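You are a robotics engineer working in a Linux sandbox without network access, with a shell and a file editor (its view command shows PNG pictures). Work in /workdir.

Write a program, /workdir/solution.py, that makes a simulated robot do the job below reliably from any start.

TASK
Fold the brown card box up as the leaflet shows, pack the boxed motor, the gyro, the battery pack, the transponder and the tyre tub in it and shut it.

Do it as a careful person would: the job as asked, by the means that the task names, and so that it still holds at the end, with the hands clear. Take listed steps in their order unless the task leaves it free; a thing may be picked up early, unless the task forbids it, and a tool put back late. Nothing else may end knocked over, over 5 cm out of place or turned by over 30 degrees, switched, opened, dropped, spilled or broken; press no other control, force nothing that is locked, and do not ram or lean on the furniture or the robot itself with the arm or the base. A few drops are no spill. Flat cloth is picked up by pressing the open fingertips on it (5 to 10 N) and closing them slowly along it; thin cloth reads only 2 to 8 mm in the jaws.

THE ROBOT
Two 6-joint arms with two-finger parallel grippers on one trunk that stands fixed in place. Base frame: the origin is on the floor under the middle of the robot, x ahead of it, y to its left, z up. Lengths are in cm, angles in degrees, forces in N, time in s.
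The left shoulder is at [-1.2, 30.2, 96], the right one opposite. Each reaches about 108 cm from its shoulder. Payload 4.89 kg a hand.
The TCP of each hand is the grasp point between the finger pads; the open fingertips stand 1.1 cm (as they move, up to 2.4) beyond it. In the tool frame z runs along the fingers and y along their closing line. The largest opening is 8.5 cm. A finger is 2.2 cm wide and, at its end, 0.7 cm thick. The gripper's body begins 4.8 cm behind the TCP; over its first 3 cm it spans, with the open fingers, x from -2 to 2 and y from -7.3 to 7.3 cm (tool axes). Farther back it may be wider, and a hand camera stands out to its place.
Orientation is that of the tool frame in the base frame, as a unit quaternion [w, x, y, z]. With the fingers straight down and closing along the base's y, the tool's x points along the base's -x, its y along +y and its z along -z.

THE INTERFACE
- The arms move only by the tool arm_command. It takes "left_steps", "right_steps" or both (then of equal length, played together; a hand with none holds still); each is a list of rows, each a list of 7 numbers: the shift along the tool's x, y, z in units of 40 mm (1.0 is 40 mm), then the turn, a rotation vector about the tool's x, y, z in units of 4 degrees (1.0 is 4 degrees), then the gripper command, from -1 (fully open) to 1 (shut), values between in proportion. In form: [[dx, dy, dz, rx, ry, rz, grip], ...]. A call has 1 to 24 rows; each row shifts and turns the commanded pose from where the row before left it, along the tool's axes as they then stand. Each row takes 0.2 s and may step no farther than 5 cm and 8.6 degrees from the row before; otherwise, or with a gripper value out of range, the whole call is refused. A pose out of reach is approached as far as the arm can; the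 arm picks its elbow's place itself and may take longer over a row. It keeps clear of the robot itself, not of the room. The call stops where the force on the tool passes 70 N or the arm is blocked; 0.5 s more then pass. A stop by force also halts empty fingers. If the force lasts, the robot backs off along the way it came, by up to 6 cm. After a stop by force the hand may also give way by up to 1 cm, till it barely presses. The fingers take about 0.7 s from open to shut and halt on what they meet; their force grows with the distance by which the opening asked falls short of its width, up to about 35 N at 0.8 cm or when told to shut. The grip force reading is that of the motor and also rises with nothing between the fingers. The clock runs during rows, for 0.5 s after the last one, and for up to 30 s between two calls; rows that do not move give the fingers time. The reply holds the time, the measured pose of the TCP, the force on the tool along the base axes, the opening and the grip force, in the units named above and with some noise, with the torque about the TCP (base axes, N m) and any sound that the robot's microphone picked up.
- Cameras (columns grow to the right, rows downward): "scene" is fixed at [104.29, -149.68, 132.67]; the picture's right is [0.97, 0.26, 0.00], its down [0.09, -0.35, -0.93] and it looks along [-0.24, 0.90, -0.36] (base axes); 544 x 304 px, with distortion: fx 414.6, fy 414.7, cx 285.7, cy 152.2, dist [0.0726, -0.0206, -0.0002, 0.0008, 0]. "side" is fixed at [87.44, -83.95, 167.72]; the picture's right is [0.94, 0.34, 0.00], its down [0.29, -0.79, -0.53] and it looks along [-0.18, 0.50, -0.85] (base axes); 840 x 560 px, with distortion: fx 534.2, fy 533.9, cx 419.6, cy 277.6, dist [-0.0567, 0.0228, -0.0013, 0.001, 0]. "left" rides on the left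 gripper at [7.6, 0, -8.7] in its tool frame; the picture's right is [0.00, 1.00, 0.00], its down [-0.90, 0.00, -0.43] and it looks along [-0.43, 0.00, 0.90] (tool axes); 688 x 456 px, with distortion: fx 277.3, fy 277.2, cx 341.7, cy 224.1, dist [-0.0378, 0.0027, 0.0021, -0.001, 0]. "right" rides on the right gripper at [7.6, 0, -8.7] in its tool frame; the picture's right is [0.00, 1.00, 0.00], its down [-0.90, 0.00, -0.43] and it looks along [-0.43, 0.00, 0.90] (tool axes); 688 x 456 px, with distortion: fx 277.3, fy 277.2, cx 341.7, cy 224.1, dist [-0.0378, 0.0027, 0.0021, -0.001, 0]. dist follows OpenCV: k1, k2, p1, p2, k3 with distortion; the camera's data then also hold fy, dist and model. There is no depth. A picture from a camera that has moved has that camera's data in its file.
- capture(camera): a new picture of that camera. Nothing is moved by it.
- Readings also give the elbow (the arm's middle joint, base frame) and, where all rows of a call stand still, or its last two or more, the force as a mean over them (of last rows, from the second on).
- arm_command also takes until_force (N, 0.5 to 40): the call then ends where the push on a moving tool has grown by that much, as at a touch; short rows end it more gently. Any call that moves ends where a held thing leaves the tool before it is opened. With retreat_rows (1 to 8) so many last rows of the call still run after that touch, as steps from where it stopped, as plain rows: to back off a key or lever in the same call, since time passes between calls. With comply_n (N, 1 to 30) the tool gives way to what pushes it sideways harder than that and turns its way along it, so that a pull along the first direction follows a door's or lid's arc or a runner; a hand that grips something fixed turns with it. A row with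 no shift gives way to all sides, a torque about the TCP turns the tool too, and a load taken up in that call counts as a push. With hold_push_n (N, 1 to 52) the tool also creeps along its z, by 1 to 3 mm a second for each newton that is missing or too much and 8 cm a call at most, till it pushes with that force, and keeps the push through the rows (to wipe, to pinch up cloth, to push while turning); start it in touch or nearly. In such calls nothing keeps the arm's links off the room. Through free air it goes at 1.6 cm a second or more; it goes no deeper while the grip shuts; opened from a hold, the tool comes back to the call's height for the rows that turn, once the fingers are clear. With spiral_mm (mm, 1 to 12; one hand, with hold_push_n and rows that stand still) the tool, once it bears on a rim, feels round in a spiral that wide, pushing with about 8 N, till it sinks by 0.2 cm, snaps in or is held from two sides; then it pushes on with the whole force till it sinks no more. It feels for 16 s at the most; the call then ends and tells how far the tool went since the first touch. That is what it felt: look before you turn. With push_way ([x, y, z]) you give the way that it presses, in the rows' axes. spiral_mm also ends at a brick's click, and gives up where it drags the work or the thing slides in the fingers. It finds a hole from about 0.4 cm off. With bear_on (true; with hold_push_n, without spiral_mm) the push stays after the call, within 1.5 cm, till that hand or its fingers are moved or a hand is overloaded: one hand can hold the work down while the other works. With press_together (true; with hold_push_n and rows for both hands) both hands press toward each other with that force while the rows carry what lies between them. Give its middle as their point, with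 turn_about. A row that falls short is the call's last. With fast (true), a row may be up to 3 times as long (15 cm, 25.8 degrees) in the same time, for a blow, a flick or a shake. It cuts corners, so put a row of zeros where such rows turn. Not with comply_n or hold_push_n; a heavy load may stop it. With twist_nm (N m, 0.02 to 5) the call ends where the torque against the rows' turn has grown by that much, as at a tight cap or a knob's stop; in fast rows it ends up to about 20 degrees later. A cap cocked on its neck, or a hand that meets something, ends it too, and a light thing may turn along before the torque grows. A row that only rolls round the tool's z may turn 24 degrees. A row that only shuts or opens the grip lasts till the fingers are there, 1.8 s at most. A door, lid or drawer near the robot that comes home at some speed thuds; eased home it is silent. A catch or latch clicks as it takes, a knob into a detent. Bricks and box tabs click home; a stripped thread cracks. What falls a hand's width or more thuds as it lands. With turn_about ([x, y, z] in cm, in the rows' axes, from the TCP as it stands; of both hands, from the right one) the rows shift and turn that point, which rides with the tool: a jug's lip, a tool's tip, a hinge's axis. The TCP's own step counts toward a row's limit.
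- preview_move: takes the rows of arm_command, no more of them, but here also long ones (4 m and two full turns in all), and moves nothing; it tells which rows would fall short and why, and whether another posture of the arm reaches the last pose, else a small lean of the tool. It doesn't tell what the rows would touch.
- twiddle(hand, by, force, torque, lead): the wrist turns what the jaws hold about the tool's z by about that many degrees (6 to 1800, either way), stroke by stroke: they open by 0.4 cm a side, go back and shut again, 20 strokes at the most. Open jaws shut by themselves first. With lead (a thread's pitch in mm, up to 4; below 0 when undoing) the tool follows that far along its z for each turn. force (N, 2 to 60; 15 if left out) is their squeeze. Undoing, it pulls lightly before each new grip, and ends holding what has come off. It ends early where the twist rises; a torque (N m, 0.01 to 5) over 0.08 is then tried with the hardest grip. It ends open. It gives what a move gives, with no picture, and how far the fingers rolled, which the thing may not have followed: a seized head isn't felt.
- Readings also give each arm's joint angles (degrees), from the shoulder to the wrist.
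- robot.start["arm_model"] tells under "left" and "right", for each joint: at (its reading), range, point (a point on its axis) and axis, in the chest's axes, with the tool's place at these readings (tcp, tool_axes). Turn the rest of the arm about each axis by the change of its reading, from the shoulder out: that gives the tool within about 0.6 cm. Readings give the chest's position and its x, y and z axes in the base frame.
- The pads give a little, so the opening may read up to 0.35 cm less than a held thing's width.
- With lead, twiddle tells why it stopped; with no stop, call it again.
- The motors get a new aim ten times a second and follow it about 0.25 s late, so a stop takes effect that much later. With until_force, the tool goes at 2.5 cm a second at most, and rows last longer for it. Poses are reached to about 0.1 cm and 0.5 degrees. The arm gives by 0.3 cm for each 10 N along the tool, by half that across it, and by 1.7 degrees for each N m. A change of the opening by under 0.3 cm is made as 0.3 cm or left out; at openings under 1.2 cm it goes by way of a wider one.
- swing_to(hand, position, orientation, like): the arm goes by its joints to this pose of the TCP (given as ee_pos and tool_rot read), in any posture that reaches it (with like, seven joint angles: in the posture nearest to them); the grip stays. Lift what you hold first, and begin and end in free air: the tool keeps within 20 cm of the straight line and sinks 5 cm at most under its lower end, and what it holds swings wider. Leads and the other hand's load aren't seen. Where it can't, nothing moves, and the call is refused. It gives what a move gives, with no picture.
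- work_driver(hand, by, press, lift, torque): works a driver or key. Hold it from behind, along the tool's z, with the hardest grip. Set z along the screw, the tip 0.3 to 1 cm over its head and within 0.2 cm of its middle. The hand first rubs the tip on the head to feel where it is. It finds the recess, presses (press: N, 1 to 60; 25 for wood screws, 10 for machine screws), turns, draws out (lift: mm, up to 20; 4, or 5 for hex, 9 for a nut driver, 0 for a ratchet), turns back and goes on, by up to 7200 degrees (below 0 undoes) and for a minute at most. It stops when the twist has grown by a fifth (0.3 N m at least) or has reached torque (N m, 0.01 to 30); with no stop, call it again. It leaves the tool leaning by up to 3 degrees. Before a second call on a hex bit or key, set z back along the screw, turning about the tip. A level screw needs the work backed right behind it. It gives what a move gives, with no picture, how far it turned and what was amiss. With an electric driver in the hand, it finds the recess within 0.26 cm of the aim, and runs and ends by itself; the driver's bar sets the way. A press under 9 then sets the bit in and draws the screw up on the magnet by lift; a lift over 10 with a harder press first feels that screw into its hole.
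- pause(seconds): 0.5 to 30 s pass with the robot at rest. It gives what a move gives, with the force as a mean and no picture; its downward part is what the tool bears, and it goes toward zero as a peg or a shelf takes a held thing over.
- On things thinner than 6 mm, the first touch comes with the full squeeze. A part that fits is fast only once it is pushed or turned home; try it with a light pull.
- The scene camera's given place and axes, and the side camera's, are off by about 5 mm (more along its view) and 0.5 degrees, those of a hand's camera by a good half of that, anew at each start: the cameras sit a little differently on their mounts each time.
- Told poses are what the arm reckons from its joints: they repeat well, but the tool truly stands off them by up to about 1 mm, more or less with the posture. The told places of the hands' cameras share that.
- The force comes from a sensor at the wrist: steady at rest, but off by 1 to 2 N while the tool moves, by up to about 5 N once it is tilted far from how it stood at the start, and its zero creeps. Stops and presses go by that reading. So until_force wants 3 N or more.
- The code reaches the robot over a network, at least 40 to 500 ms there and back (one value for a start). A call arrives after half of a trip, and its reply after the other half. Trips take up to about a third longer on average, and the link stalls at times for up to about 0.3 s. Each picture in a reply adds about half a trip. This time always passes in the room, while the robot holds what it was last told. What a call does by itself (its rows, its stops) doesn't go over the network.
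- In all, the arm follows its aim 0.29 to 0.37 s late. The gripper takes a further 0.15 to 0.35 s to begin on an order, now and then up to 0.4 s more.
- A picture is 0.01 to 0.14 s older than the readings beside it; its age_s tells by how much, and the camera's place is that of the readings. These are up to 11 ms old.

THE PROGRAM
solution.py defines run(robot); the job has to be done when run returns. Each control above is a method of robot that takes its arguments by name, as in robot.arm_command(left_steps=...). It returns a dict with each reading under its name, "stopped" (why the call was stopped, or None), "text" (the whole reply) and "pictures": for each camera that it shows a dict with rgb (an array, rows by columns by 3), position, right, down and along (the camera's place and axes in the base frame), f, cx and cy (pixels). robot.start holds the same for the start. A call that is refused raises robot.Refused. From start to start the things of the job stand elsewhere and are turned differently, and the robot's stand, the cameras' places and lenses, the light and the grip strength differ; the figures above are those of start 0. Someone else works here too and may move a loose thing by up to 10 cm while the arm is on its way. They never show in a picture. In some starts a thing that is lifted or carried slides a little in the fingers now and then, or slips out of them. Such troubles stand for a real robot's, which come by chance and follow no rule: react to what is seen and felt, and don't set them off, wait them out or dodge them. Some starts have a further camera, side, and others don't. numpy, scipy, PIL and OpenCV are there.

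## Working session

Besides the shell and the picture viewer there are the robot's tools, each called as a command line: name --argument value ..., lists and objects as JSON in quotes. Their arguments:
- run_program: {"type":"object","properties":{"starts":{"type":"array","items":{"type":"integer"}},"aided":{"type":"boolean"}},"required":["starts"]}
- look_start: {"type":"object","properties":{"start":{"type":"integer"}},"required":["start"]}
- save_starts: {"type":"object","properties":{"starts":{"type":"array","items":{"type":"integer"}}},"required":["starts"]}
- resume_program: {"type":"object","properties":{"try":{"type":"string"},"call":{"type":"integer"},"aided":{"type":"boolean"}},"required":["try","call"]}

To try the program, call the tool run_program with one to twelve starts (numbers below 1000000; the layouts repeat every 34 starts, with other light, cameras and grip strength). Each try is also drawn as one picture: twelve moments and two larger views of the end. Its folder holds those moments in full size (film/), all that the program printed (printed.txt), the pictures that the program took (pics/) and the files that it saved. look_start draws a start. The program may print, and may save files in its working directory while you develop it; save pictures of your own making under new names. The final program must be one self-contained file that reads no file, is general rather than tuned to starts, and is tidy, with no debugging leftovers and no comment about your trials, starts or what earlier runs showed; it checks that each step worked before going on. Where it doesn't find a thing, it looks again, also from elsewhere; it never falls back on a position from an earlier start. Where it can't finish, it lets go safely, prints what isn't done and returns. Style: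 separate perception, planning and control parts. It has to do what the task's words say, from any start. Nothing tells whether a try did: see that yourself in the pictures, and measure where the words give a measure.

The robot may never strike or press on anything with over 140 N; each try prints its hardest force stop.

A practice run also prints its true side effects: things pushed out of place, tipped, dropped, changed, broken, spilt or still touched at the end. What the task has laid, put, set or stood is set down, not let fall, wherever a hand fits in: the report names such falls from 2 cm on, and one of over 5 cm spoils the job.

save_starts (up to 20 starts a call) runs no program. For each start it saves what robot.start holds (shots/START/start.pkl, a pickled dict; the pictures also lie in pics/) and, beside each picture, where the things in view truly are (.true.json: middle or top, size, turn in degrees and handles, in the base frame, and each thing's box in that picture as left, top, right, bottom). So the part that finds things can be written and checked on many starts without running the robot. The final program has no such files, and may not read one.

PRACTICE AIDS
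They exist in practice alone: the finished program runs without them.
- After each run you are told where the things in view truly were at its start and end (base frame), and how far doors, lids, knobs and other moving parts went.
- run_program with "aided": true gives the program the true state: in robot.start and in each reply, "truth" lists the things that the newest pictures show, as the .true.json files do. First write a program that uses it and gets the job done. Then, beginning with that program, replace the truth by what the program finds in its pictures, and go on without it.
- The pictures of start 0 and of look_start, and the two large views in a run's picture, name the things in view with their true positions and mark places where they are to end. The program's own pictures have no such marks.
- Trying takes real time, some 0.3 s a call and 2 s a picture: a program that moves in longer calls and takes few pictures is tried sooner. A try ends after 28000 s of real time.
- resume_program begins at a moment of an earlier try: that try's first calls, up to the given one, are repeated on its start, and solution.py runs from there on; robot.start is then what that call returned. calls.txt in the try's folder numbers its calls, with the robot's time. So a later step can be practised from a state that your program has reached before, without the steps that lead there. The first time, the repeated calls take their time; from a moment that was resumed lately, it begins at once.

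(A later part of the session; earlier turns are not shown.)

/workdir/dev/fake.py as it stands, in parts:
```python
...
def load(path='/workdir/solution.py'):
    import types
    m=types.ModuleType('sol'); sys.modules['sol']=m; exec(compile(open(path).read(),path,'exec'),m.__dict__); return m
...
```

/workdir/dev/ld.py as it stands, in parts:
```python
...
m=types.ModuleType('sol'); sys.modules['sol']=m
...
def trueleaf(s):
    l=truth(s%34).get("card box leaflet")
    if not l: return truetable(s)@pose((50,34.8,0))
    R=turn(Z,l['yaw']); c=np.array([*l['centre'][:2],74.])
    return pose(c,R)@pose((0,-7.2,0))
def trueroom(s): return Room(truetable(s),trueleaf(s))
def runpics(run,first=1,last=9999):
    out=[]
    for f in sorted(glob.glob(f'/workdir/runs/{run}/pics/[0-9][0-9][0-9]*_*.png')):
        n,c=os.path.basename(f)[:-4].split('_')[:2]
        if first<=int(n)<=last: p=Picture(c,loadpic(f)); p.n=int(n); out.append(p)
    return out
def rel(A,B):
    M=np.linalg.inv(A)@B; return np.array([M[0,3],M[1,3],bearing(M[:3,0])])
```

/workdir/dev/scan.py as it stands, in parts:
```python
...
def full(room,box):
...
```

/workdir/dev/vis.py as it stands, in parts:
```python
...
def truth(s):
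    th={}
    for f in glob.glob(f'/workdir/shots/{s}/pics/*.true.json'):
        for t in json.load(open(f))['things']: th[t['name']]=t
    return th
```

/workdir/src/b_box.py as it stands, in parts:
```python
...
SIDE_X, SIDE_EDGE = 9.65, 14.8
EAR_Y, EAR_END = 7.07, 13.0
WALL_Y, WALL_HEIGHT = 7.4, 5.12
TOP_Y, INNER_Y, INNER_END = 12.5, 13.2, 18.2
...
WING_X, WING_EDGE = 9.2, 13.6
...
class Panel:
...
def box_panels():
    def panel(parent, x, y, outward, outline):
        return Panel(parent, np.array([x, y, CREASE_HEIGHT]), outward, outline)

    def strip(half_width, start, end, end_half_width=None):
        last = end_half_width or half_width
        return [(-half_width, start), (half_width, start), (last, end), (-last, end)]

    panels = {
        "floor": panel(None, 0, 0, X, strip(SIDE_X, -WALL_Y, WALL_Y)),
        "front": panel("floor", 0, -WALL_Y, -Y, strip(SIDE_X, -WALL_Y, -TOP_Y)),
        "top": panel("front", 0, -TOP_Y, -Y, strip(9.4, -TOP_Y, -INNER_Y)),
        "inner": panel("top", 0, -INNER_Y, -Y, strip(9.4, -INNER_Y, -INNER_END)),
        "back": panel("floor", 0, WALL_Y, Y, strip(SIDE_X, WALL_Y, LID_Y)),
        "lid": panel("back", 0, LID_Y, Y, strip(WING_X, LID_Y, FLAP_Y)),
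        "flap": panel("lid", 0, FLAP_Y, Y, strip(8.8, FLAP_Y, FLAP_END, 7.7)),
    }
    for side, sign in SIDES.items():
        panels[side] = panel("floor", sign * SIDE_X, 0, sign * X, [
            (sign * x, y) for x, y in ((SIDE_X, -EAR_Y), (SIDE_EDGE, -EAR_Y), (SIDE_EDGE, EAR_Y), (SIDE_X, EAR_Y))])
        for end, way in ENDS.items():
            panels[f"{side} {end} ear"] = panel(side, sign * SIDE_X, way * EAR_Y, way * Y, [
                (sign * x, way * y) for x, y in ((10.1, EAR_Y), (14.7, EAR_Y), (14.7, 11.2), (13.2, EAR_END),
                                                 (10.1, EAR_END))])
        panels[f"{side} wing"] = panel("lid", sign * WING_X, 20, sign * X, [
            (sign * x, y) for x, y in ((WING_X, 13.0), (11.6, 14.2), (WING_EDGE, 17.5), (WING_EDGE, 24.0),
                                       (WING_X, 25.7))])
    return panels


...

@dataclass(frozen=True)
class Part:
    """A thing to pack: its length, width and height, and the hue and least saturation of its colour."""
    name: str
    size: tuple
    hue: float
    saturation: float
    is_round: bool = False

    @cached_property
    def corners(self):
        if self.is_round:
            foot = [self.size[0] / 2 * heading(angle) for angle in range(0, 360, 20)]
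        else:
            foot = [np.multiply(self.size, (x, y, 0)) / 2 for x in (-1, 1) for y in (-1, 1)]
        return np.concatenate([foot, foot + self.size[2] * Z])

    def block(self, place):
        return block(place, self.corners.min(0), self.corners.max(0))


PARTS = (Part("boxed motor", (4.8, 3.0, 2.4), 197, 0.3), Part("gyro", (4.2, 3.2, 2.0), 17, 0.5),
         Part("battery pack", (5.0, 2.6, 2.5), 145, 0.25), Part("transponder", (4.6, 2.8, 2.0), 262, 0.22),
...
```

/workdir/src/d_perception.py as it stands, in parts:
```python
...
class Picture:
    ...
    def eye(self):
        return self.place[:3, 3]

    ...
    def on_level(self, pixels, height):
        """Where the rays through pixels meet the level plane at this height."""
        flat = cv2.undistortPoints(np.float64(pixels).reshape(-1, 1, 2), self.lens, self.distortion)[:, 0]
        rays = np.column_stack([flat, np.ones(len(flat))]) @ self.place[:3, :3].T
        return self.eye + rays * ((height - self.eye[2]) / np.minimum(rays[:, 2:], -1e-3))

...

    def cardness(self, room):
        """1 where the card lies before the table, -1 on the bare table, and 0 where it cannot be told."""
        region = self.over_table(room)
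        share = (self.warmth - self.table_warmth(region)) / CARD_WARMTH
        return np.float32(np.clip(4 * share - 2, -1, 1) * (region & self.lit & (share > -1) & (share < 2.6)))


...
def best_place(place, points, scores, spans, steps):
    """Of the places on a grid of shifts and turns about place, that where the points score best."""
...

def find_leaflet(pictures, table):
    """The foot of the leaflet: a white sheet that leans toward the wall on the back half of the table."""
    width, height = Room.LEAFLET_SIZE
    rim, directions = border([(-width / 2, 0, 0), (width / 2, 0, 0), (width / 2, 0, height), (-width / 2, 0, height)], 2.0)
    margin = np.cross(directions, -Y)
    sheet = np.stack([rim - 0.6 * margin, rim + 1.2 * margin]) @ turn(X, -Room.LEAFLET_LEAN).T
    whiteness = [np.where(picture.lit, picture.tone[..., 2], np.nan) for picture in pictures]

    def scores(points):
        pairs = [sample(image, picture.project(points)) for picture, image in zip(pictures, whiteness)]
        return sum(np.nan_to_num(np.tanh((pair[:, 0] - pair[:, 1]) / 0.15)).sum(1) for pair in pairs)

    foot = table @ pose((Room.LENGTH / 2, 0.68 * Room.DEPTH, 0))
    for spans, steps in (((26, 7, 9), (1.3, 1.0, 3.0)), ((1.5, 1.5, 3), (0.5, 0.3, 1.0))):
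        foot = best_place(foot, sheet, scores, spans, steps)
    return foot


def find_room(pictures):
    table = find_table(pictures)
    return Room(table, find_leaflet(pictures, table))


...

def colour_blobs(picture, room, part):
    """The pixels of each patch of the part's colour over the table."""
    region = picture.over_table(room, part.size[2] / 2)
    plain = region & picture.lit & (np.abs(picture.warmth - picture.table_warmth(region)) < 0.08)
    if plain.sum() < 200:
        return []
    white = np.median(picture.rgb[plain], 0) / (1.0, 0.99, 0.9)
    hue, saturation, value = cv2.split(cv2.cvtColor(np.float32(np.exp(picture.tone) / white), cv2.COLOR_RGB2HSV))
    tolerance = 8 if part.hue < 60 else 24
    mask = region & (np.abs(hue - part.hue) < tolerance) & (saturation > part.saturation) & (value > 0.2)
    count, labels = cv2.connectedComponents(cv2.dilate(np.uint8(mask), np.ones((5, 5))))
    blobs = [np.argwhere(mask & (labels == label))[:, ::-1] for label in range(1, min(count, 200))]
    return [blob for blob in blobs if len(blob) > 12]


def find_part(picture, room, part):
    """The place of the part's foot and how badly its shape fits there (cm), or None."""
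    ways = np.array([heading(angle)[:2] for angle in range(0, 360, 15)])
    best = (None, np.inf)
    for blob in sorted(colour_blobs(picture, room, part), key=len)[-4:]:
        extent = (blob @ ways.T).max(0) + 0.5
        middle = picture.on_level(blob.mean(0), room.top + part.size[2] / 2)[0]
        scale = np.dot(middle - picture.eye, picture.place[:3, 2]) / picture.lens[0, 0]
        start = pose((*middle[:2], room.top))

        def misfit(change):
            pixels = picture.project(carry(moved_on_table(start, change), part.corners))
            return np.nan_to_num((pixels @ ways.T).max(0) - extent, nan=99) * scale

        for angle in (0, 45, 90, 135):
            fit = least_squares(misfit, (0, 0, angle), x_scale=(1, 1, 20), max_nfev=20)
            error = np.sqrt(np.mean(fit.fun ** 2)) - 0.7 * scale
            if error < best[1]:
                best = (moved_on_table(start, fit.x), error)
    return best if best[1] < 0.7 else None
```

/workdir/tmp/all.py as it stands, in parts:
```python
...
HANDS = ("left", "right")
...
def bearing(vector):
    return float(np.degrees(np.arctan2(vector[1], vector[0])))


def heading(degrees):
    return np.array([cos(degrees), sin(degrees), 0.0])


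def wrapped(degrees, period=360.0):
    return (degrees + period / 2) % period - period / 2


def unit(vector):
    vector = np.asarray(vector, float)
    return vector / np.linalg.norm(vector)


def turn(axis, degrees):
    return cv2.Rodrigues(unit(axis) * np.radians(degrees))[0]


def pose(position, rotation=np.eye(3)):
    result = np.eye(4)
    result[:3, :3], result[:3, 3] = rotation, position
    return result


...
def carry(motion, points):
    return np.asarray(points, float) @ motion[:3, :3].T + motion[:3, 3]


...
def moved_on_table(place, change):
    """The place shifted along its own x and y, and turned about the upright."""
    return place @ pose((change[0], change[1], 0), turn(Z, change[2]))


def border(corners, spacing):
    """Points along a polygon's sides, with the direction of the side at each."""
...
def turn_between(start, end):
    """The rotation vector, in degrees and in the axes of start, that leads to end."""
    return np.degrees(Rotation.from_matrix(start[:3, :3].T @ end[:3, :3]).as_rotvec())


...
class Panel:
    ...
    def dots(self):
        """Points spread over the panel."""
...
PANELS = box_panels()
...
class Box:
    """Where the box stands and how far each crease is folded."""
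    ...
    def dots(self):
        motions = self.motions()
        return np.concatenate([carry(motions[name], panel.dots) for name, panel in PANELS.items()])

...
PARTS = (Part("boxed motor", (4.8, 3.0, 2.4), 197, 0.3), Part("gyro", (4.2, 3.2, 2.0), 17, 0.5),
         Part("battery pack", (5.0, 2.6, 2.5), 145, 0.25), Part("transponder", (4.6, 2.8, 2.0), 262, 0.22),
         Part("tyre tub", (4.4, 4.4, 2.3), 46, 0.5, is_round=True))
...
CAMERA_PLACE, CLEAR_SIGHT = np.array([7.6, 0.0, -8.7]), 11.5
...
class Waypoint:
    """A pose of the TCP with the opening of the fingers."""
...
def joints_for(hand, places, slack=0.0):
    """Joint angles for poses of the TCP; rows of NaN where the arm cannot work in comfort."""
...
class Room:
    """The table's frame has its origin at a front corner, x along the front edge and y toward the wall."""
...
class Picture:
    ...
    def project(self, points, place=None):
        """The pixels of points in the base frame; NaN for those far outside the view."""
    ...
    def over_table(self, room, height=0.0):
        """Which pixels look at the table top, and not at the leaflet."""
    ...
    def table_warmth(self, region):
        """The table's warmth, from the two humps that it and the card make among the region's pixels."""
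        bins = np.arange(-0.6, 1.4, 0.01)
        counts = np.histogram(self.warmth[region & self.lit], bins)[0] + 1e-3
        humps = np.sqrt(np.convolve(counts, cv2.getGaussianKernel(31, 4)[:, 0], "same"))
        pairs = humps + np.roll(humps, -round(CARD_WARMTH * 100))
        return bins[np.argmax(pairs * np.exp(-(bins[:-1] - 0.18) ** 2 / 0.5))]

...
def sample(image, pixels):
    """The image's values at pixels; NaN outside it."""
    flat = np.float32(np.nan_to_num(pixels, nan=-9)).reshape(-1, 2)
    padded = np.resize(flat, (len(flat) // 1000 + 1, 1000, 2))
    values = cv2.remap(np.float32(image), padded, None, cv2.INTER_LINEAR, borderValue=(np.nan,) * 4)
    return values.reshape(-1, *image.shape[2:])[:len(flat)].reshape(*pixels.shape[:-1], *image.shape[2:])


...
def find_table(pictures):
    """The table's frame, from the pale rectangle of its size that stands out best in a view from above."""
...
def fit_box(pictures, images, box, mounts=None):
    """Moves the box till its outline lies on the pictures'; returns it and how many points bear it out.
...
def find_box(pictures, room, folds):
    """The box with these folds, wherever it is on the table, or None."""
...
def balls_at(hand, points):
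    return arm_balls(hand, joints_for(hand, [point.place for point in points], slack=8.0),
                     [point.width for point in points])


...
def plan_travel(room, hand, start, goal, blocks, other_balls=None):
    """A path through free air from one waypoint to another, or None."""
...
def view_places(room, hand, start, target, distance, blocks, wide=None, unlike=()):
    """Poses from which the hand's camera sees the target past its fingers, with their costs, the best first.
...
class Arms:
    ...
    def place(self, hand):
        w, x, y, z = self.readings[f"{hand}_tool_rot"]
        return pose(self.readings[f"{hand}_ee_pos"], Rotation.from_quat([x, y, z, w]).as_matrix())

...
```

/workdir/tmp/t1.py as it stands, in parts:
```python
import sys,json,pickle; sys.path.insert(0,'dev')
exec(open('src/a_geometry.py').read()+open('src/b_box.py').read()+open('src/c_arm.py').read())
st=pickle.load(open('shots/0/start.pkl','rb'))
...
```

View /workdir/tmp/m.png

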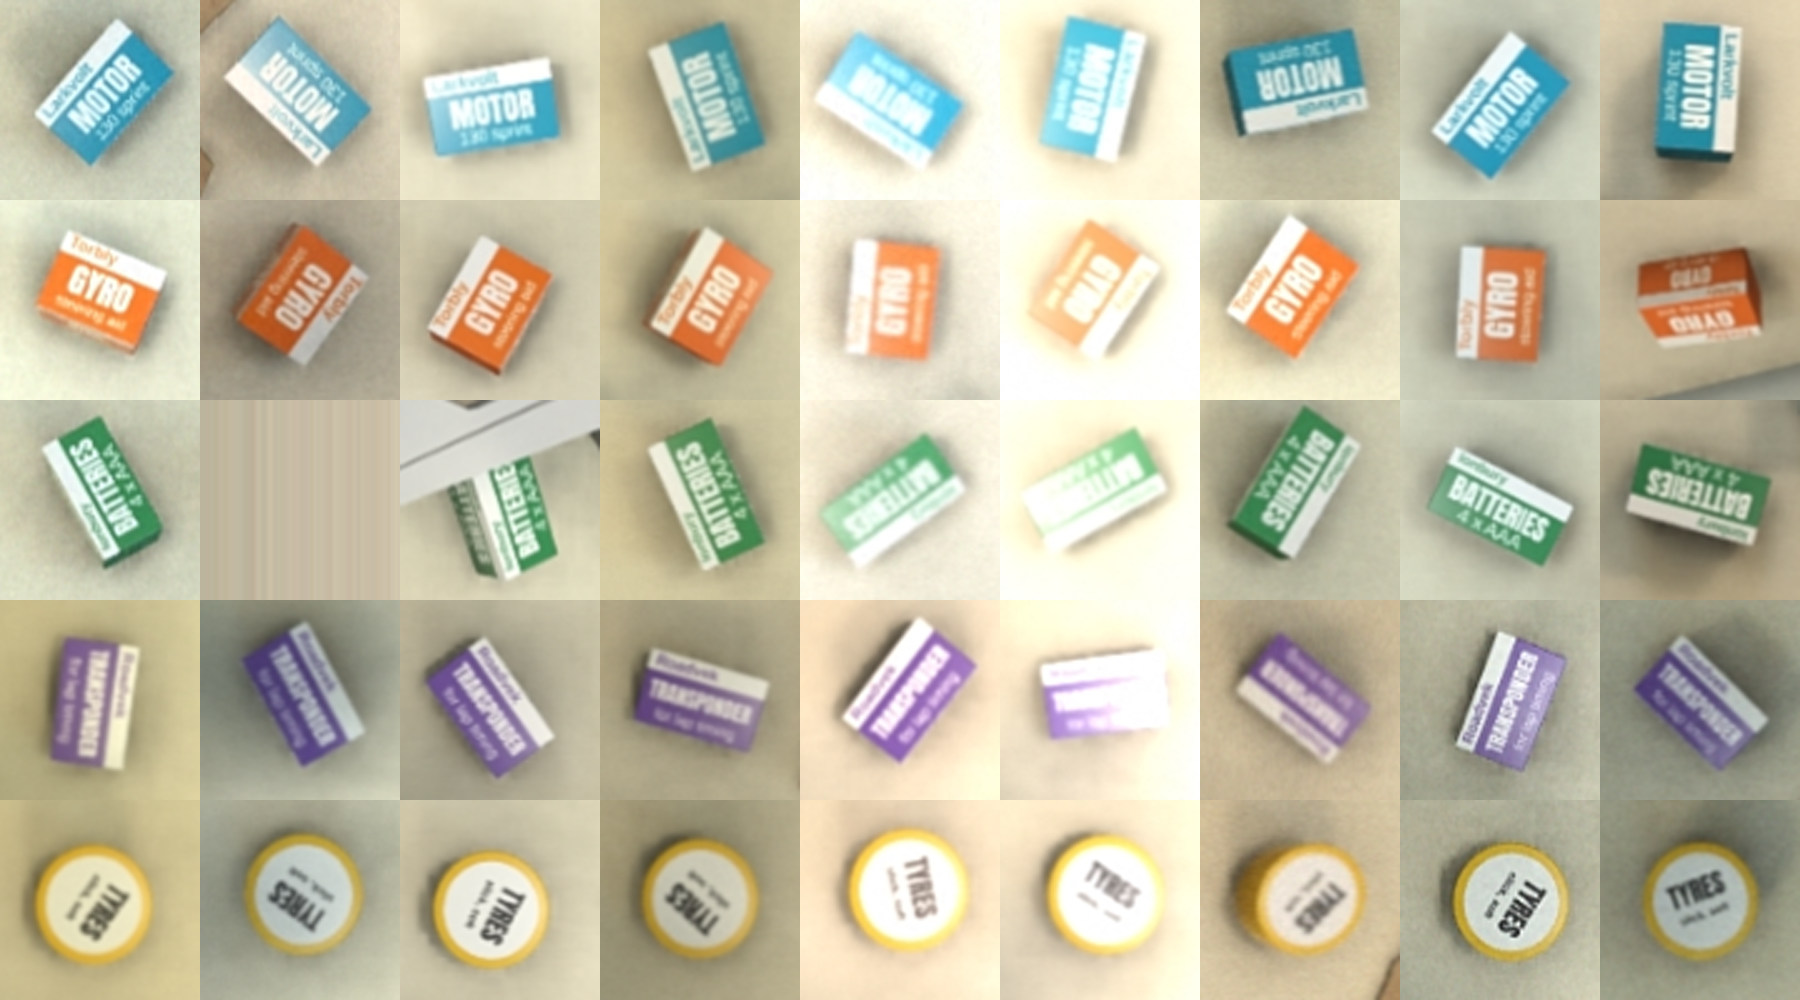

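```bash
cd /workdir; cat > tmp/t9.py <<'P'
exec(open('/workdir/dev/ld.py').read())
B=np.array([[2,-1,-1],[0,3**.5,-3**.5]]).T
S={}
for s in (3,4,6,10,15,18,20,25,28):
    t=truth(s); room=trueroom(s); b=t['brown card box']; box=Box(pose([*b['centre'][:2],74],turn(Z,b['yaw'])),{})
    for p in runpics(f'039_start{s}'):
        reg=p.over_table(room); tw=p.table_warmth(reg); plain=reg&p.lit&(np.abs(p.warmth-tw)<.08)
        ch=p.tone@B; tab=np.median(ch[plain],0); ch=np.float32(ch-tab)
        S.setdefault('table',[]).append([*tab,np.median(p.rgb[plain][:,1])])
        c=sample(ch,p.project(box.dots())); c=c[np.isfinite(c[:,0])&(sample(p.lit,p.project(box.dots()))>.9)]
        if len(c)>30: c=np.median(c,0); S.setdefault('card',[]).append([bearing(c),np.linalg.norm(c),c[0]])
        for part in PARTS:
            if part.name not in t: continue
            T=pose(t[part.name]['centre'],turn(Z,t[part.name]['yaw'])); g=np.stack(np.meshgrid(np.linspace(-2.2,2.2,30),np.linspace(-2.2,2.2,30),[part.size[2]/2]),-1).reshape(-1,3)
            g=g[(np.hypot(g[:,0],g[:,1])<2.2) if part.is_round else np.abs(g[:,1])<1.3]
            px=p.project(carry(T,g)); c=sample(ch,px)
            if np.isnan(c).any() or (sample(p.lit,px)<.5).mean()>.3: continue
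            n=np.linalg.norm(c,axis=1); c=np.median(c[n>np.percentile(n,60 if not part.is_round else 80)],0)
            S.setdefault(part.name,[]).append([wrapped(bearing(c)-part.hue)+part.hue,np.linalg.norm(c),c[0]])
for k,v in S.items(): print(k,len(v),np.percentile(v,[0,5,25,50,75,95,100],axis=0).T)
P
python tmp/t9.py
```

```text
table 61 [[  0.01   0.08   0.12   0.21   0.29   0.33   0.38]
 [  0.01   0.13   0.22   0.24   0.3    0.37   0.47]
 [149.   165.   185.   201.   223.   247.   255.  ]]
card 60 [[27.87 28.86 30.68 31.36 32.08 33.61 47.04]
 [ 0.28  0.42  0.44  0.47  0.5   0.53  0.74]
 [ 0.19  0.36  0.39  0.4   0.42  0.46  0.57]]
boxed motor 40 [[191.35 192.07 193.98 195.6  197.17 201.38 202.67]
 [  0.77   0.87   1.2    1.48   1.7    2.07   2.23]
 [ -2.18  -2.02  -1.65  -1.43  -1.15  -0.83  -0.71]]
gyro 35 [[-137.73    8.55   24.49   25.83   28.02   29.68   37.42]
 [   0.23    0.38    1.22    1.44    1.67    1.9     2.22]
 [  -0.24    0.33    1.08    1.3     1.49    1.66    1.93]]
battery pack 38 [[101.02 151.52 158.56 163.36 169.   198.9  231.97]
 [  0.16   0.27   0.51   0.59   0.71   0.79   0.85]
 [ -0.79  -0.73  -0.68  -0.56  -0.5   -0.23  -0.03]]
transponder 31 [[239.34 252.54 254.69 255.81 257.74 259.77 262.12]
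 [  0.37   0.6    0.82   0.87   0.94   1.05   1.11]
 [ -0.3   -0.25  -0.22  -0.2   -0.19  -0.17  -0.12]]
tyre tub 31 [[ 46.9   47.65  48.81  50.16  51.49  53.9  224.14]
 [  0.37   0.5    0.79   0.99   1.37   2.03   2.17]
 [ -0.27   0.34   0.52   0.64   0.87   1.23   1.29]]
```

```bash
cd /workdir; python - <<'P'
import re
s=open('src/b_box.py').read()
s=s.replace('''    """A thing to pack: its length, width and height, and the hue and least saturation of its colour."""
    name: str
    size: tuple
    hue: float
    saturation: float
''','''    """A thing to pack: its length, width and height, the range of its hue and how vivid it is at least."""
    name: str
    size: tuple
    hues: tuple
    vividness: float
''')
s=s[:s.index('PARTS = (')]+'''PARTS = (Part("boxed motor", (4.8, 3.0, 2.4), (182, 215), 0.65), Part("gyro", (4.2, 3.2, 2.0), (12, 37), 0.8),
         Part("battery pack", (5.0, 2.6, 2.5), (130, 181), 0.33), Part("transponder", (4.6, 2.8, 2.0), (230, 285), 0.45),
         Part("tyre tub", (4.4, 4.4, 2.3), (41, 66), 0.55, is_round=True))
'''
s=s.replace('\n\n\n\n\n@dataclass(frozen','\n\n\n@dataclass(frozen')
open('src/b_box.py','w').write(s)
s=open('src/d_perception.py').read()
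s=s.replace('''    def cardness(self, room):''','''    def colour(self, room):
        """Each pixel's colour against the table's, as a complex number: its angle is the hue, its size the vividness."""
        region = self.over_table(room)
        plain = region & self.lit & (np.abs(self.warmth - self.table_warmth(region)) < 0.08)
        colour = self.warmth + 1j * 3 ** 0.5 * (self.tone[..., 1] - self.tone[..., 2])
        return colour - colour[plain].mean() if plain.sum() > 200 else colour * 0

    def cardness(self, room):''')
a=s.index('def find_leaflet'); b=s.index('def find_room')
s=s[:a]+'''def find_leaflet(pictures, table):
    """The foot of the leaflet: a sheet, whiter than the table, that leans toward the wall."""
    width, height = Room.LEAFLET_SIZE
    rim, directions = border([(-width / 2, 0, 0), (width / 2, 0, 0), (width / 2, 0, height), (-width / 2, 0, height)], 1.5)
    margin = np.cross(directions, -Y)
    sheet = np.stack([rim - 0.6 * margin, rim + 0.9 * margin])[:, rim[:, 2] < 12] @ turn(X, -Room.LEAFLET_LEAN).T
    foot = table @ pose((Room.LENGTH / 2, 0.68 * Room.DEPTH, 0))
    paper = [np.where(picture.lit, np.clip(-picture.colour(Room(table, foot)).imag / 0.15, 0, 1), np.nan)
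             for picture in pictures]

    def scores(points):
        pairs = [sample(image, picture.project(points)) for picture, image in zip(pictures, paper)]
        return sum(np.nan_to_num(pair[:, 0] - pair[:, 1]).sum(1) for pair in pairs)

    for spans, steps in (((26, 8, 12), (1.3, 1.0, 3.0)), ((1.5, 1.5, 3), (0.5, 0.3, 1.0))):
        foot = best_place(foot, sheet, scores, spans, steps)
    return foot


'''+s[b:]
a=s.index('def colour_blobs')
s=s[:a]+'''def colour_blobs(picture, room, part):
    """The pixels of each patch of the part's colour that stands by itself over the table."""
    colour, region = picture.colour(room), picture.over_table(room, part.size[2] / 2)
    hue = np.angle(colour, deg=True) % 360
    region &= (hue > part.hues[0]) & (hue < part.hues[1]) & (picture.tone.max(-1) > np.log(45))
    likeness = (colour * np.exp(-1j * np.radians(np.mean(part.hues)))).real
    pixels_per_cm = picture.lens[0, 0] / (picture.eye[2] - room.top)
    joint, ring = (cv2.getStructuringElement(cv2.MORPH_ELLIPSE, (3 + 2 * int(reach * pixels_per_cm),) * 2)
                   for reach in (0.35, 0.9))
    for share in (1.0, 0.6):
        mask = region & (likeness > share * part.vividness)
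        _, labels, stats, _ = cv2.connectedComponentsWithStats(cv2.dilate(np.uint8(mask), joint))
        areas = stats[:, cv2.CC_STAT_AREA] / pixels_per_cm ** 2
        for label in np.flatnonzero((areas > 2) & (areas < 90)):
            patch = labels == label
            around = (cv2.dilate(np.uint8(patch), ring) > 0) & ~patch
            if (picture.lit & (likeness < 0.45 * np.median(likeness[patch & mask])))[around].mean() > 0.75:
                yield np.argwhere(patch & mask)[:, ::-1]


def find_part(picture, room, part, level=0.0):
    """The place of the part's foot and by how much it may be off, or None."""
    ways = np.array([heading(angle)[:2] for angle in range(0, 360, 15)])
    best = (None, np.inf)
    for blob in colour_blobs(picture, room, part):
        extent = (blob @ ways.T).max(0)
        middle = picture.on_level(blob.mean(0), room.top + level + part.size[2] / 2)[0]
        scale = np.dot(middle - picture.eye, picture.place[:3, 2]) / picture.lens[0, 0]
        start = pose((*middle[:2], room.top + level))

        def misfit(change):
            pixels = picture.project(carry(moved_on_table(start, change), part.corners))
            return np.nan_to_num((pixels @ ways.T).max(0) - extent, nan=99) * scale

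        for angle in (0, 45, 90, 135):
            fit = least_squares(misfit, (0, 0, angle), x_scale=(1, 1, 20), max_nfev=20)
            doubt = np.sqrt(np.mean(fit.fun ** 2)) + scale
            if doubt < min(best[1], 0.5 + 1.5 * scale):
                best = (moved_on_table(start, fit.x), doubt)
    return best if np.isfinite(best[1]) else None
'''
open('src/d_perception.py','w').write(s)
P
cat > tmp/t8.py <<'P'
exec(open('/workdir/dev/ld.py').read())
for s in (3,4,6,10,15,18,20,25,28):
    P0=[p for p in runpics(f'039_start{s}',0,0) if p.camera!='side']; PA=runpics(f'039_start{s}'); P=PA[:2]; t=truth(s)
    t0=time.time(); room=find_room(P0+P); print(s,'leaf',rel(trueleaf(s),room.leaflet),rel(trueleaf(s),find_leaflet(P,room.table)),rel(trueleaf(s),find_leaflet(P0,room.table)),'%.1f'%(time.time()-t0))
    for part in PARTS:
        o=''; t0=time.time()
        for p in P0+PA:
            r=find_part(p,room,part)
            if r: e=rel(pose(t[part.name]['centre'],turn(Z,t[part.name]['yaw'])),r[0]); o+=f" {p.n}{p.camera[0]}:{np.hypot(*e[:2]):.1f},{0 if part.is_round else wrapped(e[2],180):.0f}/{r[1]:.2f}"
        print('  ',part.name[:5],o)
print(time.time()-t0)
P
python tmp/t8.py
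```

```text
3 leaf [ 0.35  0.41 -0.14] [ 0.35  0.51 -0.14] [-0.15  0.11 -0.14] 0.7
   boxed  0l:0.8,-2/0.30 0r:1.0,-4/0.51 0s:1.0,-0/0.42 3l:0.5,1/0.40 7r:0.3,-3/0.51 9r:0.7,3/0.32 12r:0.6,0/0.23 14r:0.4,-3/0.38
   gyro  0s:1.5,-4/0.43 3l:0.5,-2/0.57 7r:0.4,1/0.65 9r:0.2,-0/0.51 12r:0.3,-4/0.48
   batte  0s:1.7,1/0.49 7r:0.2,-4/0.45 9r:0.4,-3/0.36 12r:0.3,-3/0.34
   trans  0l:0.5,1/0.29 0r:0.6,-0/0.37 0s:2.7,12/0.56 3l:0.5,-4/0.43 7r:0.5,0/0.30 17l:0.4,-2/0.29
   tyre   0r:0.2,0/0.19 0s:2.5,0/0.38 3l:0.4,0/0.31 7r:0.6,0/0.26 20l:0.4,0/0.15
4 leaf [ 0.52  0.94 -0.05] [ 0.52  0.94 -0.05] [1.32 1.24 1.95] 0.6
   boxed  0l:0.2,2/0.40 0s:2.9,12/0.50 2l:0.5,0/0.37 5l:0.3,3/0.45 7l:0.3,-0/0.30 10l:0.5,-2/0.40
   gyro  0s:2.3,-88/0.47 2l:0.4,6/0.44 5l:0.5,-1/0.58 7l:0.5,-0/0.45
   batte  0s:1.9,-9/0.52 2l:0.8,-4/0.54 5l:0.3,1/0.55
   trans  0l:0.4,-5/0.52 0s:5.2,-19/0.72 2l:0.3,0/0.35 16r:0.1,-4/0.27 18r:0.2,-3/0.36
   tyre   0l:0.1,0/0.18 2l:0.4,0/0.24 16r:0.1,0/0.16 18r:0.2,0/0.16
6 leaf [-0.12  0.98  0.03] [-0.62  0.38  0.03] [0.38 1.08 0.03] 0.6
   boxed  0l:0.7,-3/0.46 0s:0.9,-3/0.35 4l:0.4,-9/0.52 8r:0.7,-0/0.49 10r:0.7,-4/0.49 15r:0.7,-1/0.40
   gyro  0s:0.8,-2/0.45 4l:0.6,4/0.45 8r:0.6,-7/0.51 10r:0.6,-2/0.40
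   batte  0s:1.0,-4/0.41 10r:0.4,1/0.21
   trans  0r:0.6,-3/0.29 0s:1.4,13/0.65 4l:0.4,-3/0.45 8r:0.7,2/0.39 21r:0.7,-3/0.31 23r:0.8,1/0.43
   tyre   0l:0.1,0/0.20 0r:0.5,0/0.17 4l:0.3,0/0.29 8r:0.5,0/0.29 21r:0.6,0/0.15 23r:0.5,0/0.14
10 leaf [0.23 0.85 0.02] [-0.27  0.85  0.02] [ 0.23  0.95 -0.98] 0.6
   boxed  0r:0.9,-3/0.38 0s:1.1,-0/0.43 4l:0.2,5/0.46 8r:0.7,-2/0.50 11r:0.4,2/0.25 13r:0.5,-4/0.28 16r:0.6,-2/0.34
   gyro  0s:1.0,-1/0.49 4l:0.4,4/0.45 8r:0.4,-5/0.49 11r:0.8,-0/0.55 16r:0.4,-5/0.35
   batte  0l:0.8,-47/0.65 0r:1.0,-15/0.46 0s:1.1,-1/0.46 8r:0.8,-0/0.55 11r:0.5,4/0.41 13r:0.7,0/0.37 16r:0.6,3/0.37
   trans  0l:0.5,-4/0.44 0r:0.7,-1/0.24 0s:1.4,-7/0.48 4l:0.2,0/0.50 8r:0.2,5/0.42 18l:0.2,-2/0.33 21l:0.3,-7/0.46
   tyre   0l:0.1,0/0.20 0s:1.8,0/0.43 4l:0.2,0/0.22 8r:0.2,0/0.29 21l:0.0,0/0.15
15 leaf [ 0.15  0.94 -0.77] [-0.35  0.95  0.23] [0.65 1.24 0.23] 0.6
   boxed  0l:1.4,-0/0.39 0r:1.0,4/0.42 0s:1.3,-2/0.43 4l:1.4,1/0.40 8r:0.3,0/0.50 10r:0.2,0/0.35 13r:0.2,1/0.39 15r:0.2,-1/0.43
   gyro  0r:0.7,-9/0.72 0s:1.1,4/0.44 4l:1.4,-1/0.36 8r:0.1,4/0.64 10r:0.2,2/0.46 13r:0.2,-4/0.38
   batte  0r:1.1,15/0.76 0s:1.4,-3/0.32 4l:1.7,3/0.63 8r:0.5,3/0.58 10r:0.3,-2/0.53 13r:0.5,-2/0.42 15r:0.5,-11/0.49
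   trans  0r:0.3,4/0.38 0s:2.8,-51/0.78 4l:0.4,-1/0.41 8r:0.8,-5/0.44 18l:0.5,-3/0.27 20l:0.3,-4/0.29
   tyre   0l:0.1,0/0.18 0r:0.1,0/0.22 0s:2.4,0/0.49 4l:0.5,0/0.29 8r:0.7,0/0.36 18l:0.7,0/0.16 20l:0.4,0/0.17
18 leaf [-1.27  0.77  1.16] [-1.27  0.77  1.16] [-0.77  0.47  1.16] 0.6
   boxed  0r:0.5,-3/0.59 0s:0.7,2/0.40 4l:0.8,2/0.53 7r:0.6,2/0.59 14r:0.7,-2/0.39
   gyro  0r:0.2,6/0.55 0s:0.8,1/0.37 4l:1.1,8/0.75 7r:0.8,-7/0.67 9r:0.8,2/0.52 14r:0.7,-6/0.44
   batte  0s:0.8,-8/0.51 7r:0.5,2/0.70 14r:0.4,0/0.45
   trans  0l:0.3,-4/0.46 0s:3.7,-25/0.77 4l:0.1,-3/0.45 7r:0.5,1/0.49 17l:0.1,-3/0.58
   tyre   0l:0.1,0/0.21 0s:4.6,0/0.47 4l:0.2,0/0.25 7r:0.6,0/0.28 17l:0.2,0/0.14 19l:0.2,0/0.19
20 leaf [-0.31  0.73 -1.08] [-0.31  0.43 -1.08] [ 0.19  0.74 -0.08] 0.6
   boxed  0s:1.4,5/0.30 7r:1.0,-3/0.32 9r:1.0,-0/0.14 12r:0.8,-0/0.13 14r:0.8,1/0.24
   gyro  0l:0.9,-5/0.41 0r:0.3,3/0.44 0s:1.2,-0/0.36 3l:1.0,-21/0.65 9r:0.2,2/0.42 12r:0.2,1/0.18 14r:0.1,0/0.20
   batte  0s:1.4,1/0.29 7r:0.9,4/0.41 9r:0.9,-1/0.15 12r:0.7,2/0.32 14r:0.6,4/0.47
   trans  0s:3.0,5/0.61 3l:0.4,-4/0.50 7r:0.7,-3/0.41 17l:0.4,-4/0.34
   tyre   0l:0.7,0/0.16 0r:0.4,0/0.51 0s:2.7,0/0.38 3l:0.3,0/0.39 7r:0.8,0/0.26 17l:0.2,0/0.13
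25 leaf [-0.07  0.22 -0.02] [0.21 0.18 0.98] [-0.25  0.57 -0.02] 0.7
   boxed  0r:0.0,-4/0.50 0s:0.6,-6/0.43 4l:0.2,-0/0.37 8r:0.2,-0/0.41 10r:0.1,2/0.35 13r:0.3,0/0.27 15r:0.5,-3/0.36
   gyro  0r:0.2,-10/0.55 0s:0.9,-6/0.59 4l:0.2,-0/0.35 8r:0.3,6/0.64 10r:0.5,4/0.50 13r:0.5,-1/0.39
   batte  0r:0.1,-4/0.62 0s:0.7,4/0.63 4l:0.1,-6/0.54 8r:0.4,-5/0.51 10r:0.3,-6/0.39 13r:0.6,-2/0.45
   trans  0s:0.3,49/0.72 4l:0.6,-3/0.44 8r:0.4,-6/0.49 17l:0.6,-4/0.32 20l:0.5,0/0.24
   tyre   4l:0.4,0/0.26 8r:0.4,0/0.28 17l:0.5,0/0.14 20l:0.4,0/0.13
28 leaf [ 0.42  0.78 -0.13] [ 0.42  0.78 -0.13] [ 0.42  0.48 -0.13] 0.6
   boxed  0l:0.2,-0/0.38 0r:0.7,4/0.38 0s:2.0,23/0.53 3l:0.4,-0/0.42 6l:0.5,2/0.49 13l:0.3,-1/0.33 15l:0.3,1/0.26
   gyro  0s:1.6,70/0.68 6l:0.1,-6/0.53 10l:0.1,1/0.31 13l:0.5,-5/0.45 15l:0.6,1/0.44
   batte  3l:0.4,6/0.46 13l:0.5,1/0.38 15l:0.4,-2/0.33
   trans  0l:0.4,6/0.35 0r:0.4,-1/0.33 0s:1.6,-7/0.43 3l:0.5,-1/0.42 6l:0.7,4/0.46 17r:0.3,-3/0.31
   tyre   0l:0.3,0/0.20 0s:1.7,0/0.25 3l:0.5,0/0.22 17r:0.2,0/0.14 23r:0.0,0/0.14
0.6567831039428711
```

```bash
cd /workdir; cat > tmp/t9.py <<'P'
exec(open('/workdir/dev/ld.py').read())
acc=[];K=26
g=np.stack([*np.meshgrid(np.arange(-20,33,1/K),np.arange(-17,17,1/K))[::-1],np.full((34*K,53*K),.15)],-1)
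for s in (3,4,6,10,15,18,20,25,28):
    PA=[p for p in runpics(f'039_start{s}',0) if p.camera in HANDS]; t=truth(s); room=trueroom(s); b=t['brown card box']; T=pose([*b['centre'][:2],74],turn(Z,b['yaw']))
    box=find_box(PA[:4],room,{}); mounts={}; im=[p.cardness(room) for p in PA]
    b2,n=fit_box(PA,im,box,mounts)
    print(s,rel(T,box.place),rel(T,b2.place),n,{c:np.r_[m[:3,3],turn_between(np.eye(4),m)] for c,m in mounts.items()})
    for p,i in zip(PA[2:4],im[2:4]):
        acc.append(sample(np.where(p.lit,(p.warmth-p.table_warmth(p.over_table(room)))/.41,np.nan),p.project(carry(b2.place,g))))
    o=''
    for part in PARTS:
        es=[rel(pose(t[part.name]['centre']),r[0])[:2] for p in PA[4:] for r in [find_part(p,room,part)] if r]
        o+=' '+','.join('%.1f'%np.hypot(*e) for e in es)
    print('    ',o)
A=np.nanmedian(acc,0); np.save('/workdir/tmp/blank.npy',A)
I=cv2.cvtColor(np.uint8(np.clip(A*180+40,0,255)),cv2.COLOR_GRAY2BGR)
for n,p in PANELS.items(): cv2.polylines(I,[np.int32([((y+20)*K,(x+17)*K) for x,y in p.outline])],True,(0,0,255),1)
cv2.imwrite('/workdir/tmp/m.png',I)
P
python tmp/t9.py 2>&1 | grep -v Warn
```

```text
3 [-0.22 -0.1  -0.16] [-0.11  0.03 -0.16] 1059 {'left': array([ 0.41, -0.02,  0.2 ,  0.1 , -0.07, -0.07]), 'right': array([-0.2 ,  0.34, -0.23, -0.07, -0.02, -0.02])}
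      0.1,0.1,0.3 0.6,0.6 0.2,0.2 0.1 0.2
4 [ 0.27 -0.02 -0.86] [ 0.1  -0.07 -0.56] 1234 {'left': array([ 0.18,  0.06,  0.41, -0.03, -0.17, -0.26]), 'right': array([ 0.17,  0.09,  0.39, -0.02, -0.26, -0.08])}
      0.2,0.4 0.4  0.1,0.1 0.1,0.2
6 [ 0.33 -0.13 -0.19] [ 0.17  0.1  -0.4 ] 1351 {'left': array([ 0.08,  0.14,  0.26,  0.15, -0.18,  0.38]), 'right': array([ 0.24, -0.44, -0.23,  0.13, -0.02,  0.02])}
      0.2,0.1 0.1 0.4 0.3,0.2 0.2,0.2
10 [0.1  0.01 0.09] [ 0.1  -0.02  0.06] 1432 {'left': array([ 0.02, -0.06, -0.08, -0.19,  0.15, -0.01]), 'right': array([-0.28, -0.11,  0.4 , -0.03, -0.1 , -0.07])}
      0.2,0.2,0.3 0.5,0.2 0.4,0.4,0.3 0.3,0.4 0.1
15 [ 0.27 -0.23  0.12] [ 0.14 -0.01 -0.27] 1253 {'left': array([-0.09, -0.05,  0.7 , -0.07, -0.16,  0.26]), 'right': array([ 0.21, -0.01,  0.28,  0.12,  0.17,  0.27])}
      0.1,0.1,0.3 0.5,0.3 0.1,0.2,0.3 0.4,0.4 0.2,0.2
18 [0.2  0.12 0.46] [ 0.09 -0.01  0.21] 983 {'left': array([-0.11,  0.13, -0.03, -0.13,  0.11,  0.2 ]), 'right': array([ 0.19,  0.17,  0.28, -0.01,  0.04,  0.01])}
      0.4 0.4,0.5 0.1 0.2 0.1,0.1
20 [-0.35 -0.46  0.45] [-0.15 -0.06  0.31] 1120 {'left': array([-0.16,  0.12, -0.72,  0.04,  0.02, -0.05]), 'right': array([ 0.27,  0.22,  0.63, -0.04, -0.21,  0.14])}
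      0.2,0.2,0.3 0.4,0.1,0.2 0.2,0.3,0.4 0.3 0.2
25 [-0.05  0.04  0.42] [ 0.02 -0.    0.48] 1088 {'left': array([-0.19, -0.08, -0.1 , -0.2 , -0.13, -0.22]), 'right': array([-0.19, -0.3 , -0.25, -0.14,  0.16,  0.15])}
      0.1,0.1,0.2 0.4,0.2 0.3,0.4 0.4,0.2 0.2,0.1
28 [ 0.29 -0.16  0.27] [ 0.23 -0.09  0.42] 1312 {'left': array([-0.11,  0.24, -0.02,  0.07,  0.05, -0.16]), 'right': array([ 0.19,  0.22, -0.02,  0.33,  0.01, -0.2 ])}
      0.3,0.3 0.3,0.3,0.4 0.3,0.2 0.4 0.3,0.2
```

View /workdir/tmp/m.png

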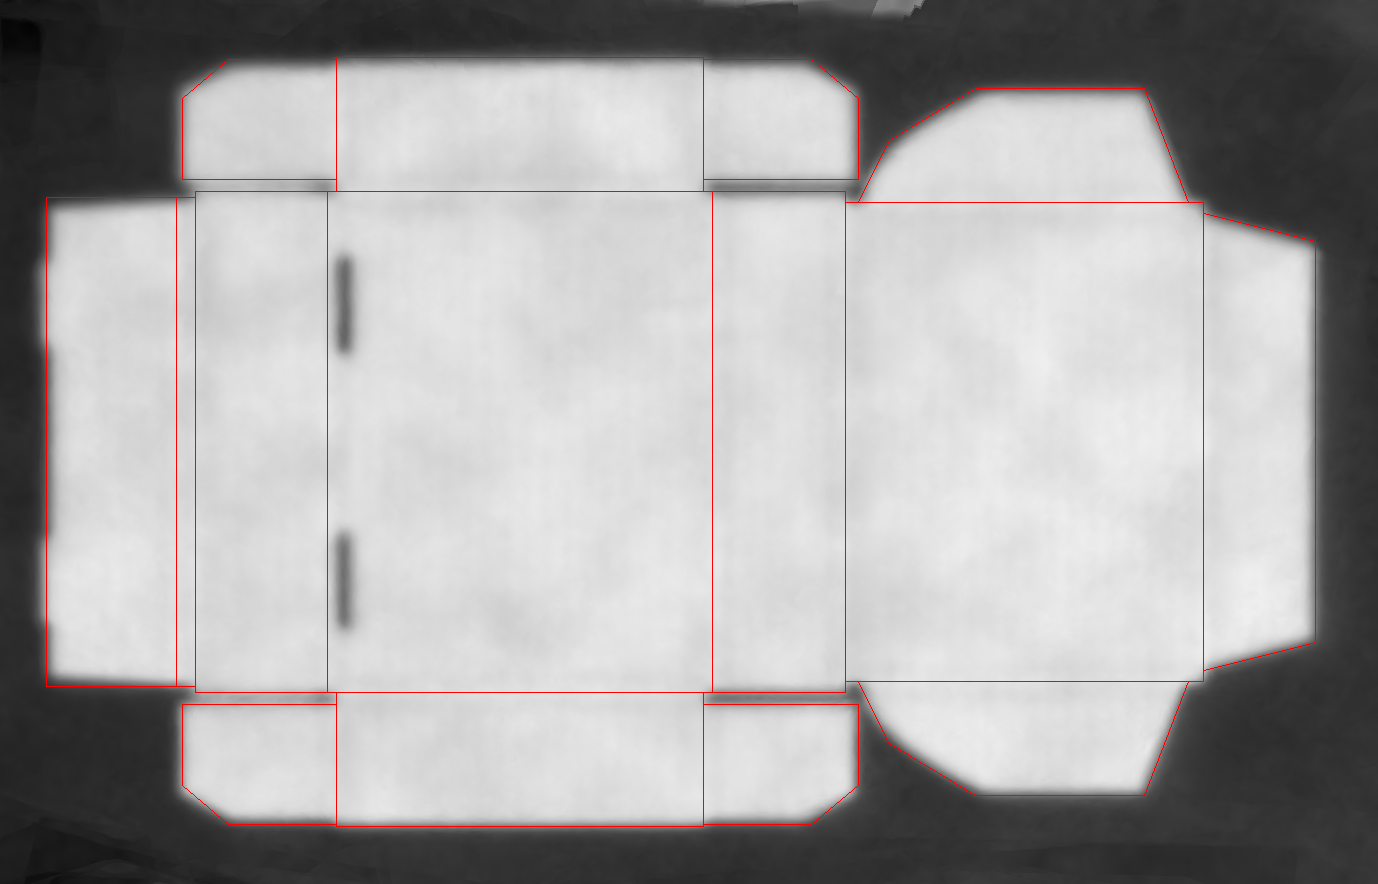

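```bash
cd /workdir; python - <<'P'
import numpy as np,cv2
A=np.load('tmp/blank.npy'); K=26
def xedges(y):
    c=A[:,int((y+20)*K)-4:int((y+20)*K)+4].mean(1); i=np.flatnonzero(c>.52); return round(i[0]/K-17,2),round(i[-1]/K-17,2)
def yedges(x):
    c=A[int((x+17)*K)-4:int((x+17)*K)+4].mean(0); i=np.flatnonzero(np.diff(c>.52)); return (i/K-20).round(2)
for y in (-17,-15,-12.3,-12,-11.5,-10,-4,0,4,9,11.5,12,12.5,14,14.5,15,16,17,17.5,18,20,23,24.5,25,27,28,30): 
    c=A[26:,int((y+20)*K)-2:int((y+20)*K)+2].mean(1); i=np.flatnonzero(c>.52); print(y,round(i[0]/K-16,2),round(i[-1]/K-16,2),end=' | ')
print()
for x in (0,-5.3,5.3,-12,12,-11,11): print(x,yedges(x))
P
```

```text
-17 -9.0 9.08 | -15 -9.15 9.19 | -12.3 -13.81 13.88 | -12 -13.96 14.04 | -11.5 -14.19 14.31 | -10 -14.42 14.54 | -4 -14.65 14.73 | 0 -14.65 14.73 | 4 -14.65 14.73 | 9 -14.5 14.54 | 11.5 -14.23 14.27 | 12 -13.96 14.04 | 12.5 -13.69 13.77 | 14 -10.92 10.96 | 14.5 -11.46 11.46 | 15 -11.85 11.85 | 16 -12.46 12.5 | 17 -13.0 13.04 | 17.5 -13.23 13.27 | 18 -13.38 13.46 | 20 -13.42 13.46 | 23 -13.42 13.5 | 24.5 -12.19 12.23 | 25 -11.0 10.96 | 27 -8.5 8.54 | 28 -8.23 8.27 | 30 -7.65 7.69 | 
0 [-18.08  30.5 ]
-5.3 [-18.38  -7.    -6.58  30.58]
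5.3 [-18.42  -6.96  -6.65  30.5 ]
-12 [-13.04  12.88  15.19  24.58]
12 [-13.08  12.85  15.15  24.58]
-11 [-13.04  12.88  14.04  24.96]
11 [-13.08  12.92  13.96  24.96]
```

```bash
cd /workdir; python - <<'P'
s=open('src/b_box.py').read()
s=s.replace('strip(9.4, -TOP_Y, -INNER_Y)','strip(9.35, -TOP_Y, -INNER_Y)').replace('strip(9.4, -INNER_Y, -INNER_END)','strip(9.35, -INNER_Y, -INNER_END, 9.1)').replace('FLAP_END, 7.7)','FLAP_END, 7.6)')
s=s.replace('''((10.1, EAR_Y), (14.7, EAR_Y), (14.7, 11.2), (13.2, EAR_END),
                                                 (10.1, EAR_END))''','''((10.1, EAR_Y), (14.7, EAR_Y), (14.55, 11.1), (13.4, EAR_END),
                                                 (10.1, EAR_END))''')
s=s.replace('''((WING_X, 13.0), (11.6, 14.2), (WING_EDGE, 17.5), (WING_EDGE, 24.0),
                                       (WING_X, 25.7))''','''((WING_X, 12.9), (11.7, 14.5), (WING_EDGE, 17.8), (WING_EDGE, 24.05),
                                       (WING_X, 25.75))''').replace('EAR_Y, EAR_END = 7.07, 13.0','EAR_Y, EAR_END = 7.07, 13.05')
open('src/b_box.py','w').write(s)
P
cat > tmp/t10.py <<'P'
exec(open('/workdir/dev/ld.py').read())
P=runpics('039_start20'); j=json.load(open('/workdir/runs/039_start20/pics/017_left.json')); print(j.keys())
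p=P[-1]; cam=pose(CAMERA_PLACE,np.column_stack([[0,1,0],unit([-.9,0,-.43]),unit([-.43,0,.9])])); T=p.told@np.linalg.inv(cam); print(joints_for('left',[T],8))
Tr=P[-2].told@np.linalg.inv(cam); print(joints_for('right',[Tr],8))
table=find_table([q for q in runpics('039_start20',0,0) if q.camera!='side']); room=Room(table,table@pose((50,32,0))); low=[block(table,(0,0,0),(100,50,8))]
v=view_places(room,'left',Waypoint(T,8.5),np.array(truth(20)['tyre tub']['centre']),28,low)
path=plan_travel(room,'left',Waypoint(T,8.5),v[0][1],low,balls_at('right',[Waypoint(Tr,8.5)]))
print(joints_for('left',[q.place for q in path],8))
P
python tmp/t10.py; ls -la --time-style=full-iso runs/039_start20 runs/036_start0 runs/029_start0 | grep -E "calls|solution"; tail -2 runs/036_start0/calls.txt; tail -1 runs/029_start0/calls.txt; ls -ld --time-style=full-iso runs/03[5-9]* runs/02[89]*
```

```text
dict_keys(['position', 'right', 'down', 'along', 'f', 'cx', 'cy', 'fy', 'dist', 'model', 'age_s'])
[[ 46.63  23.89  92.91 113.44 101.19 -73.17]]
[[ -7.88  69.69  20.14 109.37  77.47 114.  ]]
[[ 46.32  27.4   87.14 111.25 101.17 -73.46]
 [ 46.01  30.92  81.37 109.05 101.15 -73.75]
 [ 45.7   34.43  75.59 106.86 101.14 -74.04]
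 [ 45.4   37.94  69.82 104.67 101.12 -74.33]
 [ 45.09  41.45  64.05 102.48 101.11 -74.62]
 [ 45.01  42.33  62.61 101.93 101.1  -74.7 ]]
-rw-r--r--  1 agent agent    3419 1970-01-01 00:00:00.000000000 +0000 calls.txt
-rw-r--r--  1 agent agent   40457 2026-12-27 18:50:57.834503449 +0000 solution.py
-rw-r--r--  1 agent agent    8149 1970-01-01 00:00:00.000000000 +0000 calls.txt
-rw-r--r--  1 agent agent   47167 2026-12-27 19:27:49.376114094 +0000 solution.py
-rw-r--r--  1 agent agent     273 1970-01-01 00:00:00.000000000 +0000 calls.txt
-rw-r--r--  1 agent agent   63968 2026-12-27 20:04:50.734885536 +0000 solution.py
357 827.4 s pause
358 827.5 s capture
153 378.9 s capture
drwxr-xr-x 4 agent agent 4096 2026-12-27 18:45:46.792702043 +0000 runs/028_start0
drwxr-xr-x 4 agent agent 4096 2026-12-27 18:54:21.620678923 +0000 runs/029_start0
drwxr-xr-x 4 agent agent 4096 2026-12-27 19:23:54.112599322 +0000 runs/035_start0
drwxr-xr-x 4 agent agent 4096 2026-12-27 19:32:23.320576454 +0000 runs/036_start0
drwxr-xr-x 4 agent agent 4096 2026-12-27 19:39:05.580558389 +0000 runs/037_start0
drwxr-xr-x 4 agent agent 4096 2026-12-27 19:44:09.556544738 +0000 runs/038_start0
drwxr-xr-x 4 agent agent 4096 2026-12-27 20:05:00.364488566 +0000 runs/039_start10
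drwxr-xr-x 4 agent agent 4096 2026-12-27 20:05:17.164487811 +0000 runs/039_start15
drwxr-xr-x 4 agent agent 4096 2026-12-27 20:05:25.160487452 +0000 runs/039_start18
drwxr-xr-x 4 agent agent 4096 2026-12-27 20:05:13.812487962 +0000 runs/039_start20
drwxr-xr-x 4 agent agent 4096 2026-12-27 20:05:11.516488065 +0000 runs/039_start25
drwxr-xr-x 4 agent agent 4096 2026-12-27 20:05:05.352488342 +0000 runs/039_start28
drwxr-xr-x 4 agent agent 4096 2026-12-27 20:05:00.460488561 +0000 runs/039_start3
drwxr-xr-x 4 agent agent 4096 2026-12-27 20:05:14.520487930 +0000 runs/039_start4
drwxr-xr-x 4 agent agent 4096 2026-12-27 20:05:03.036488446 +0000 runs/039_start6
```

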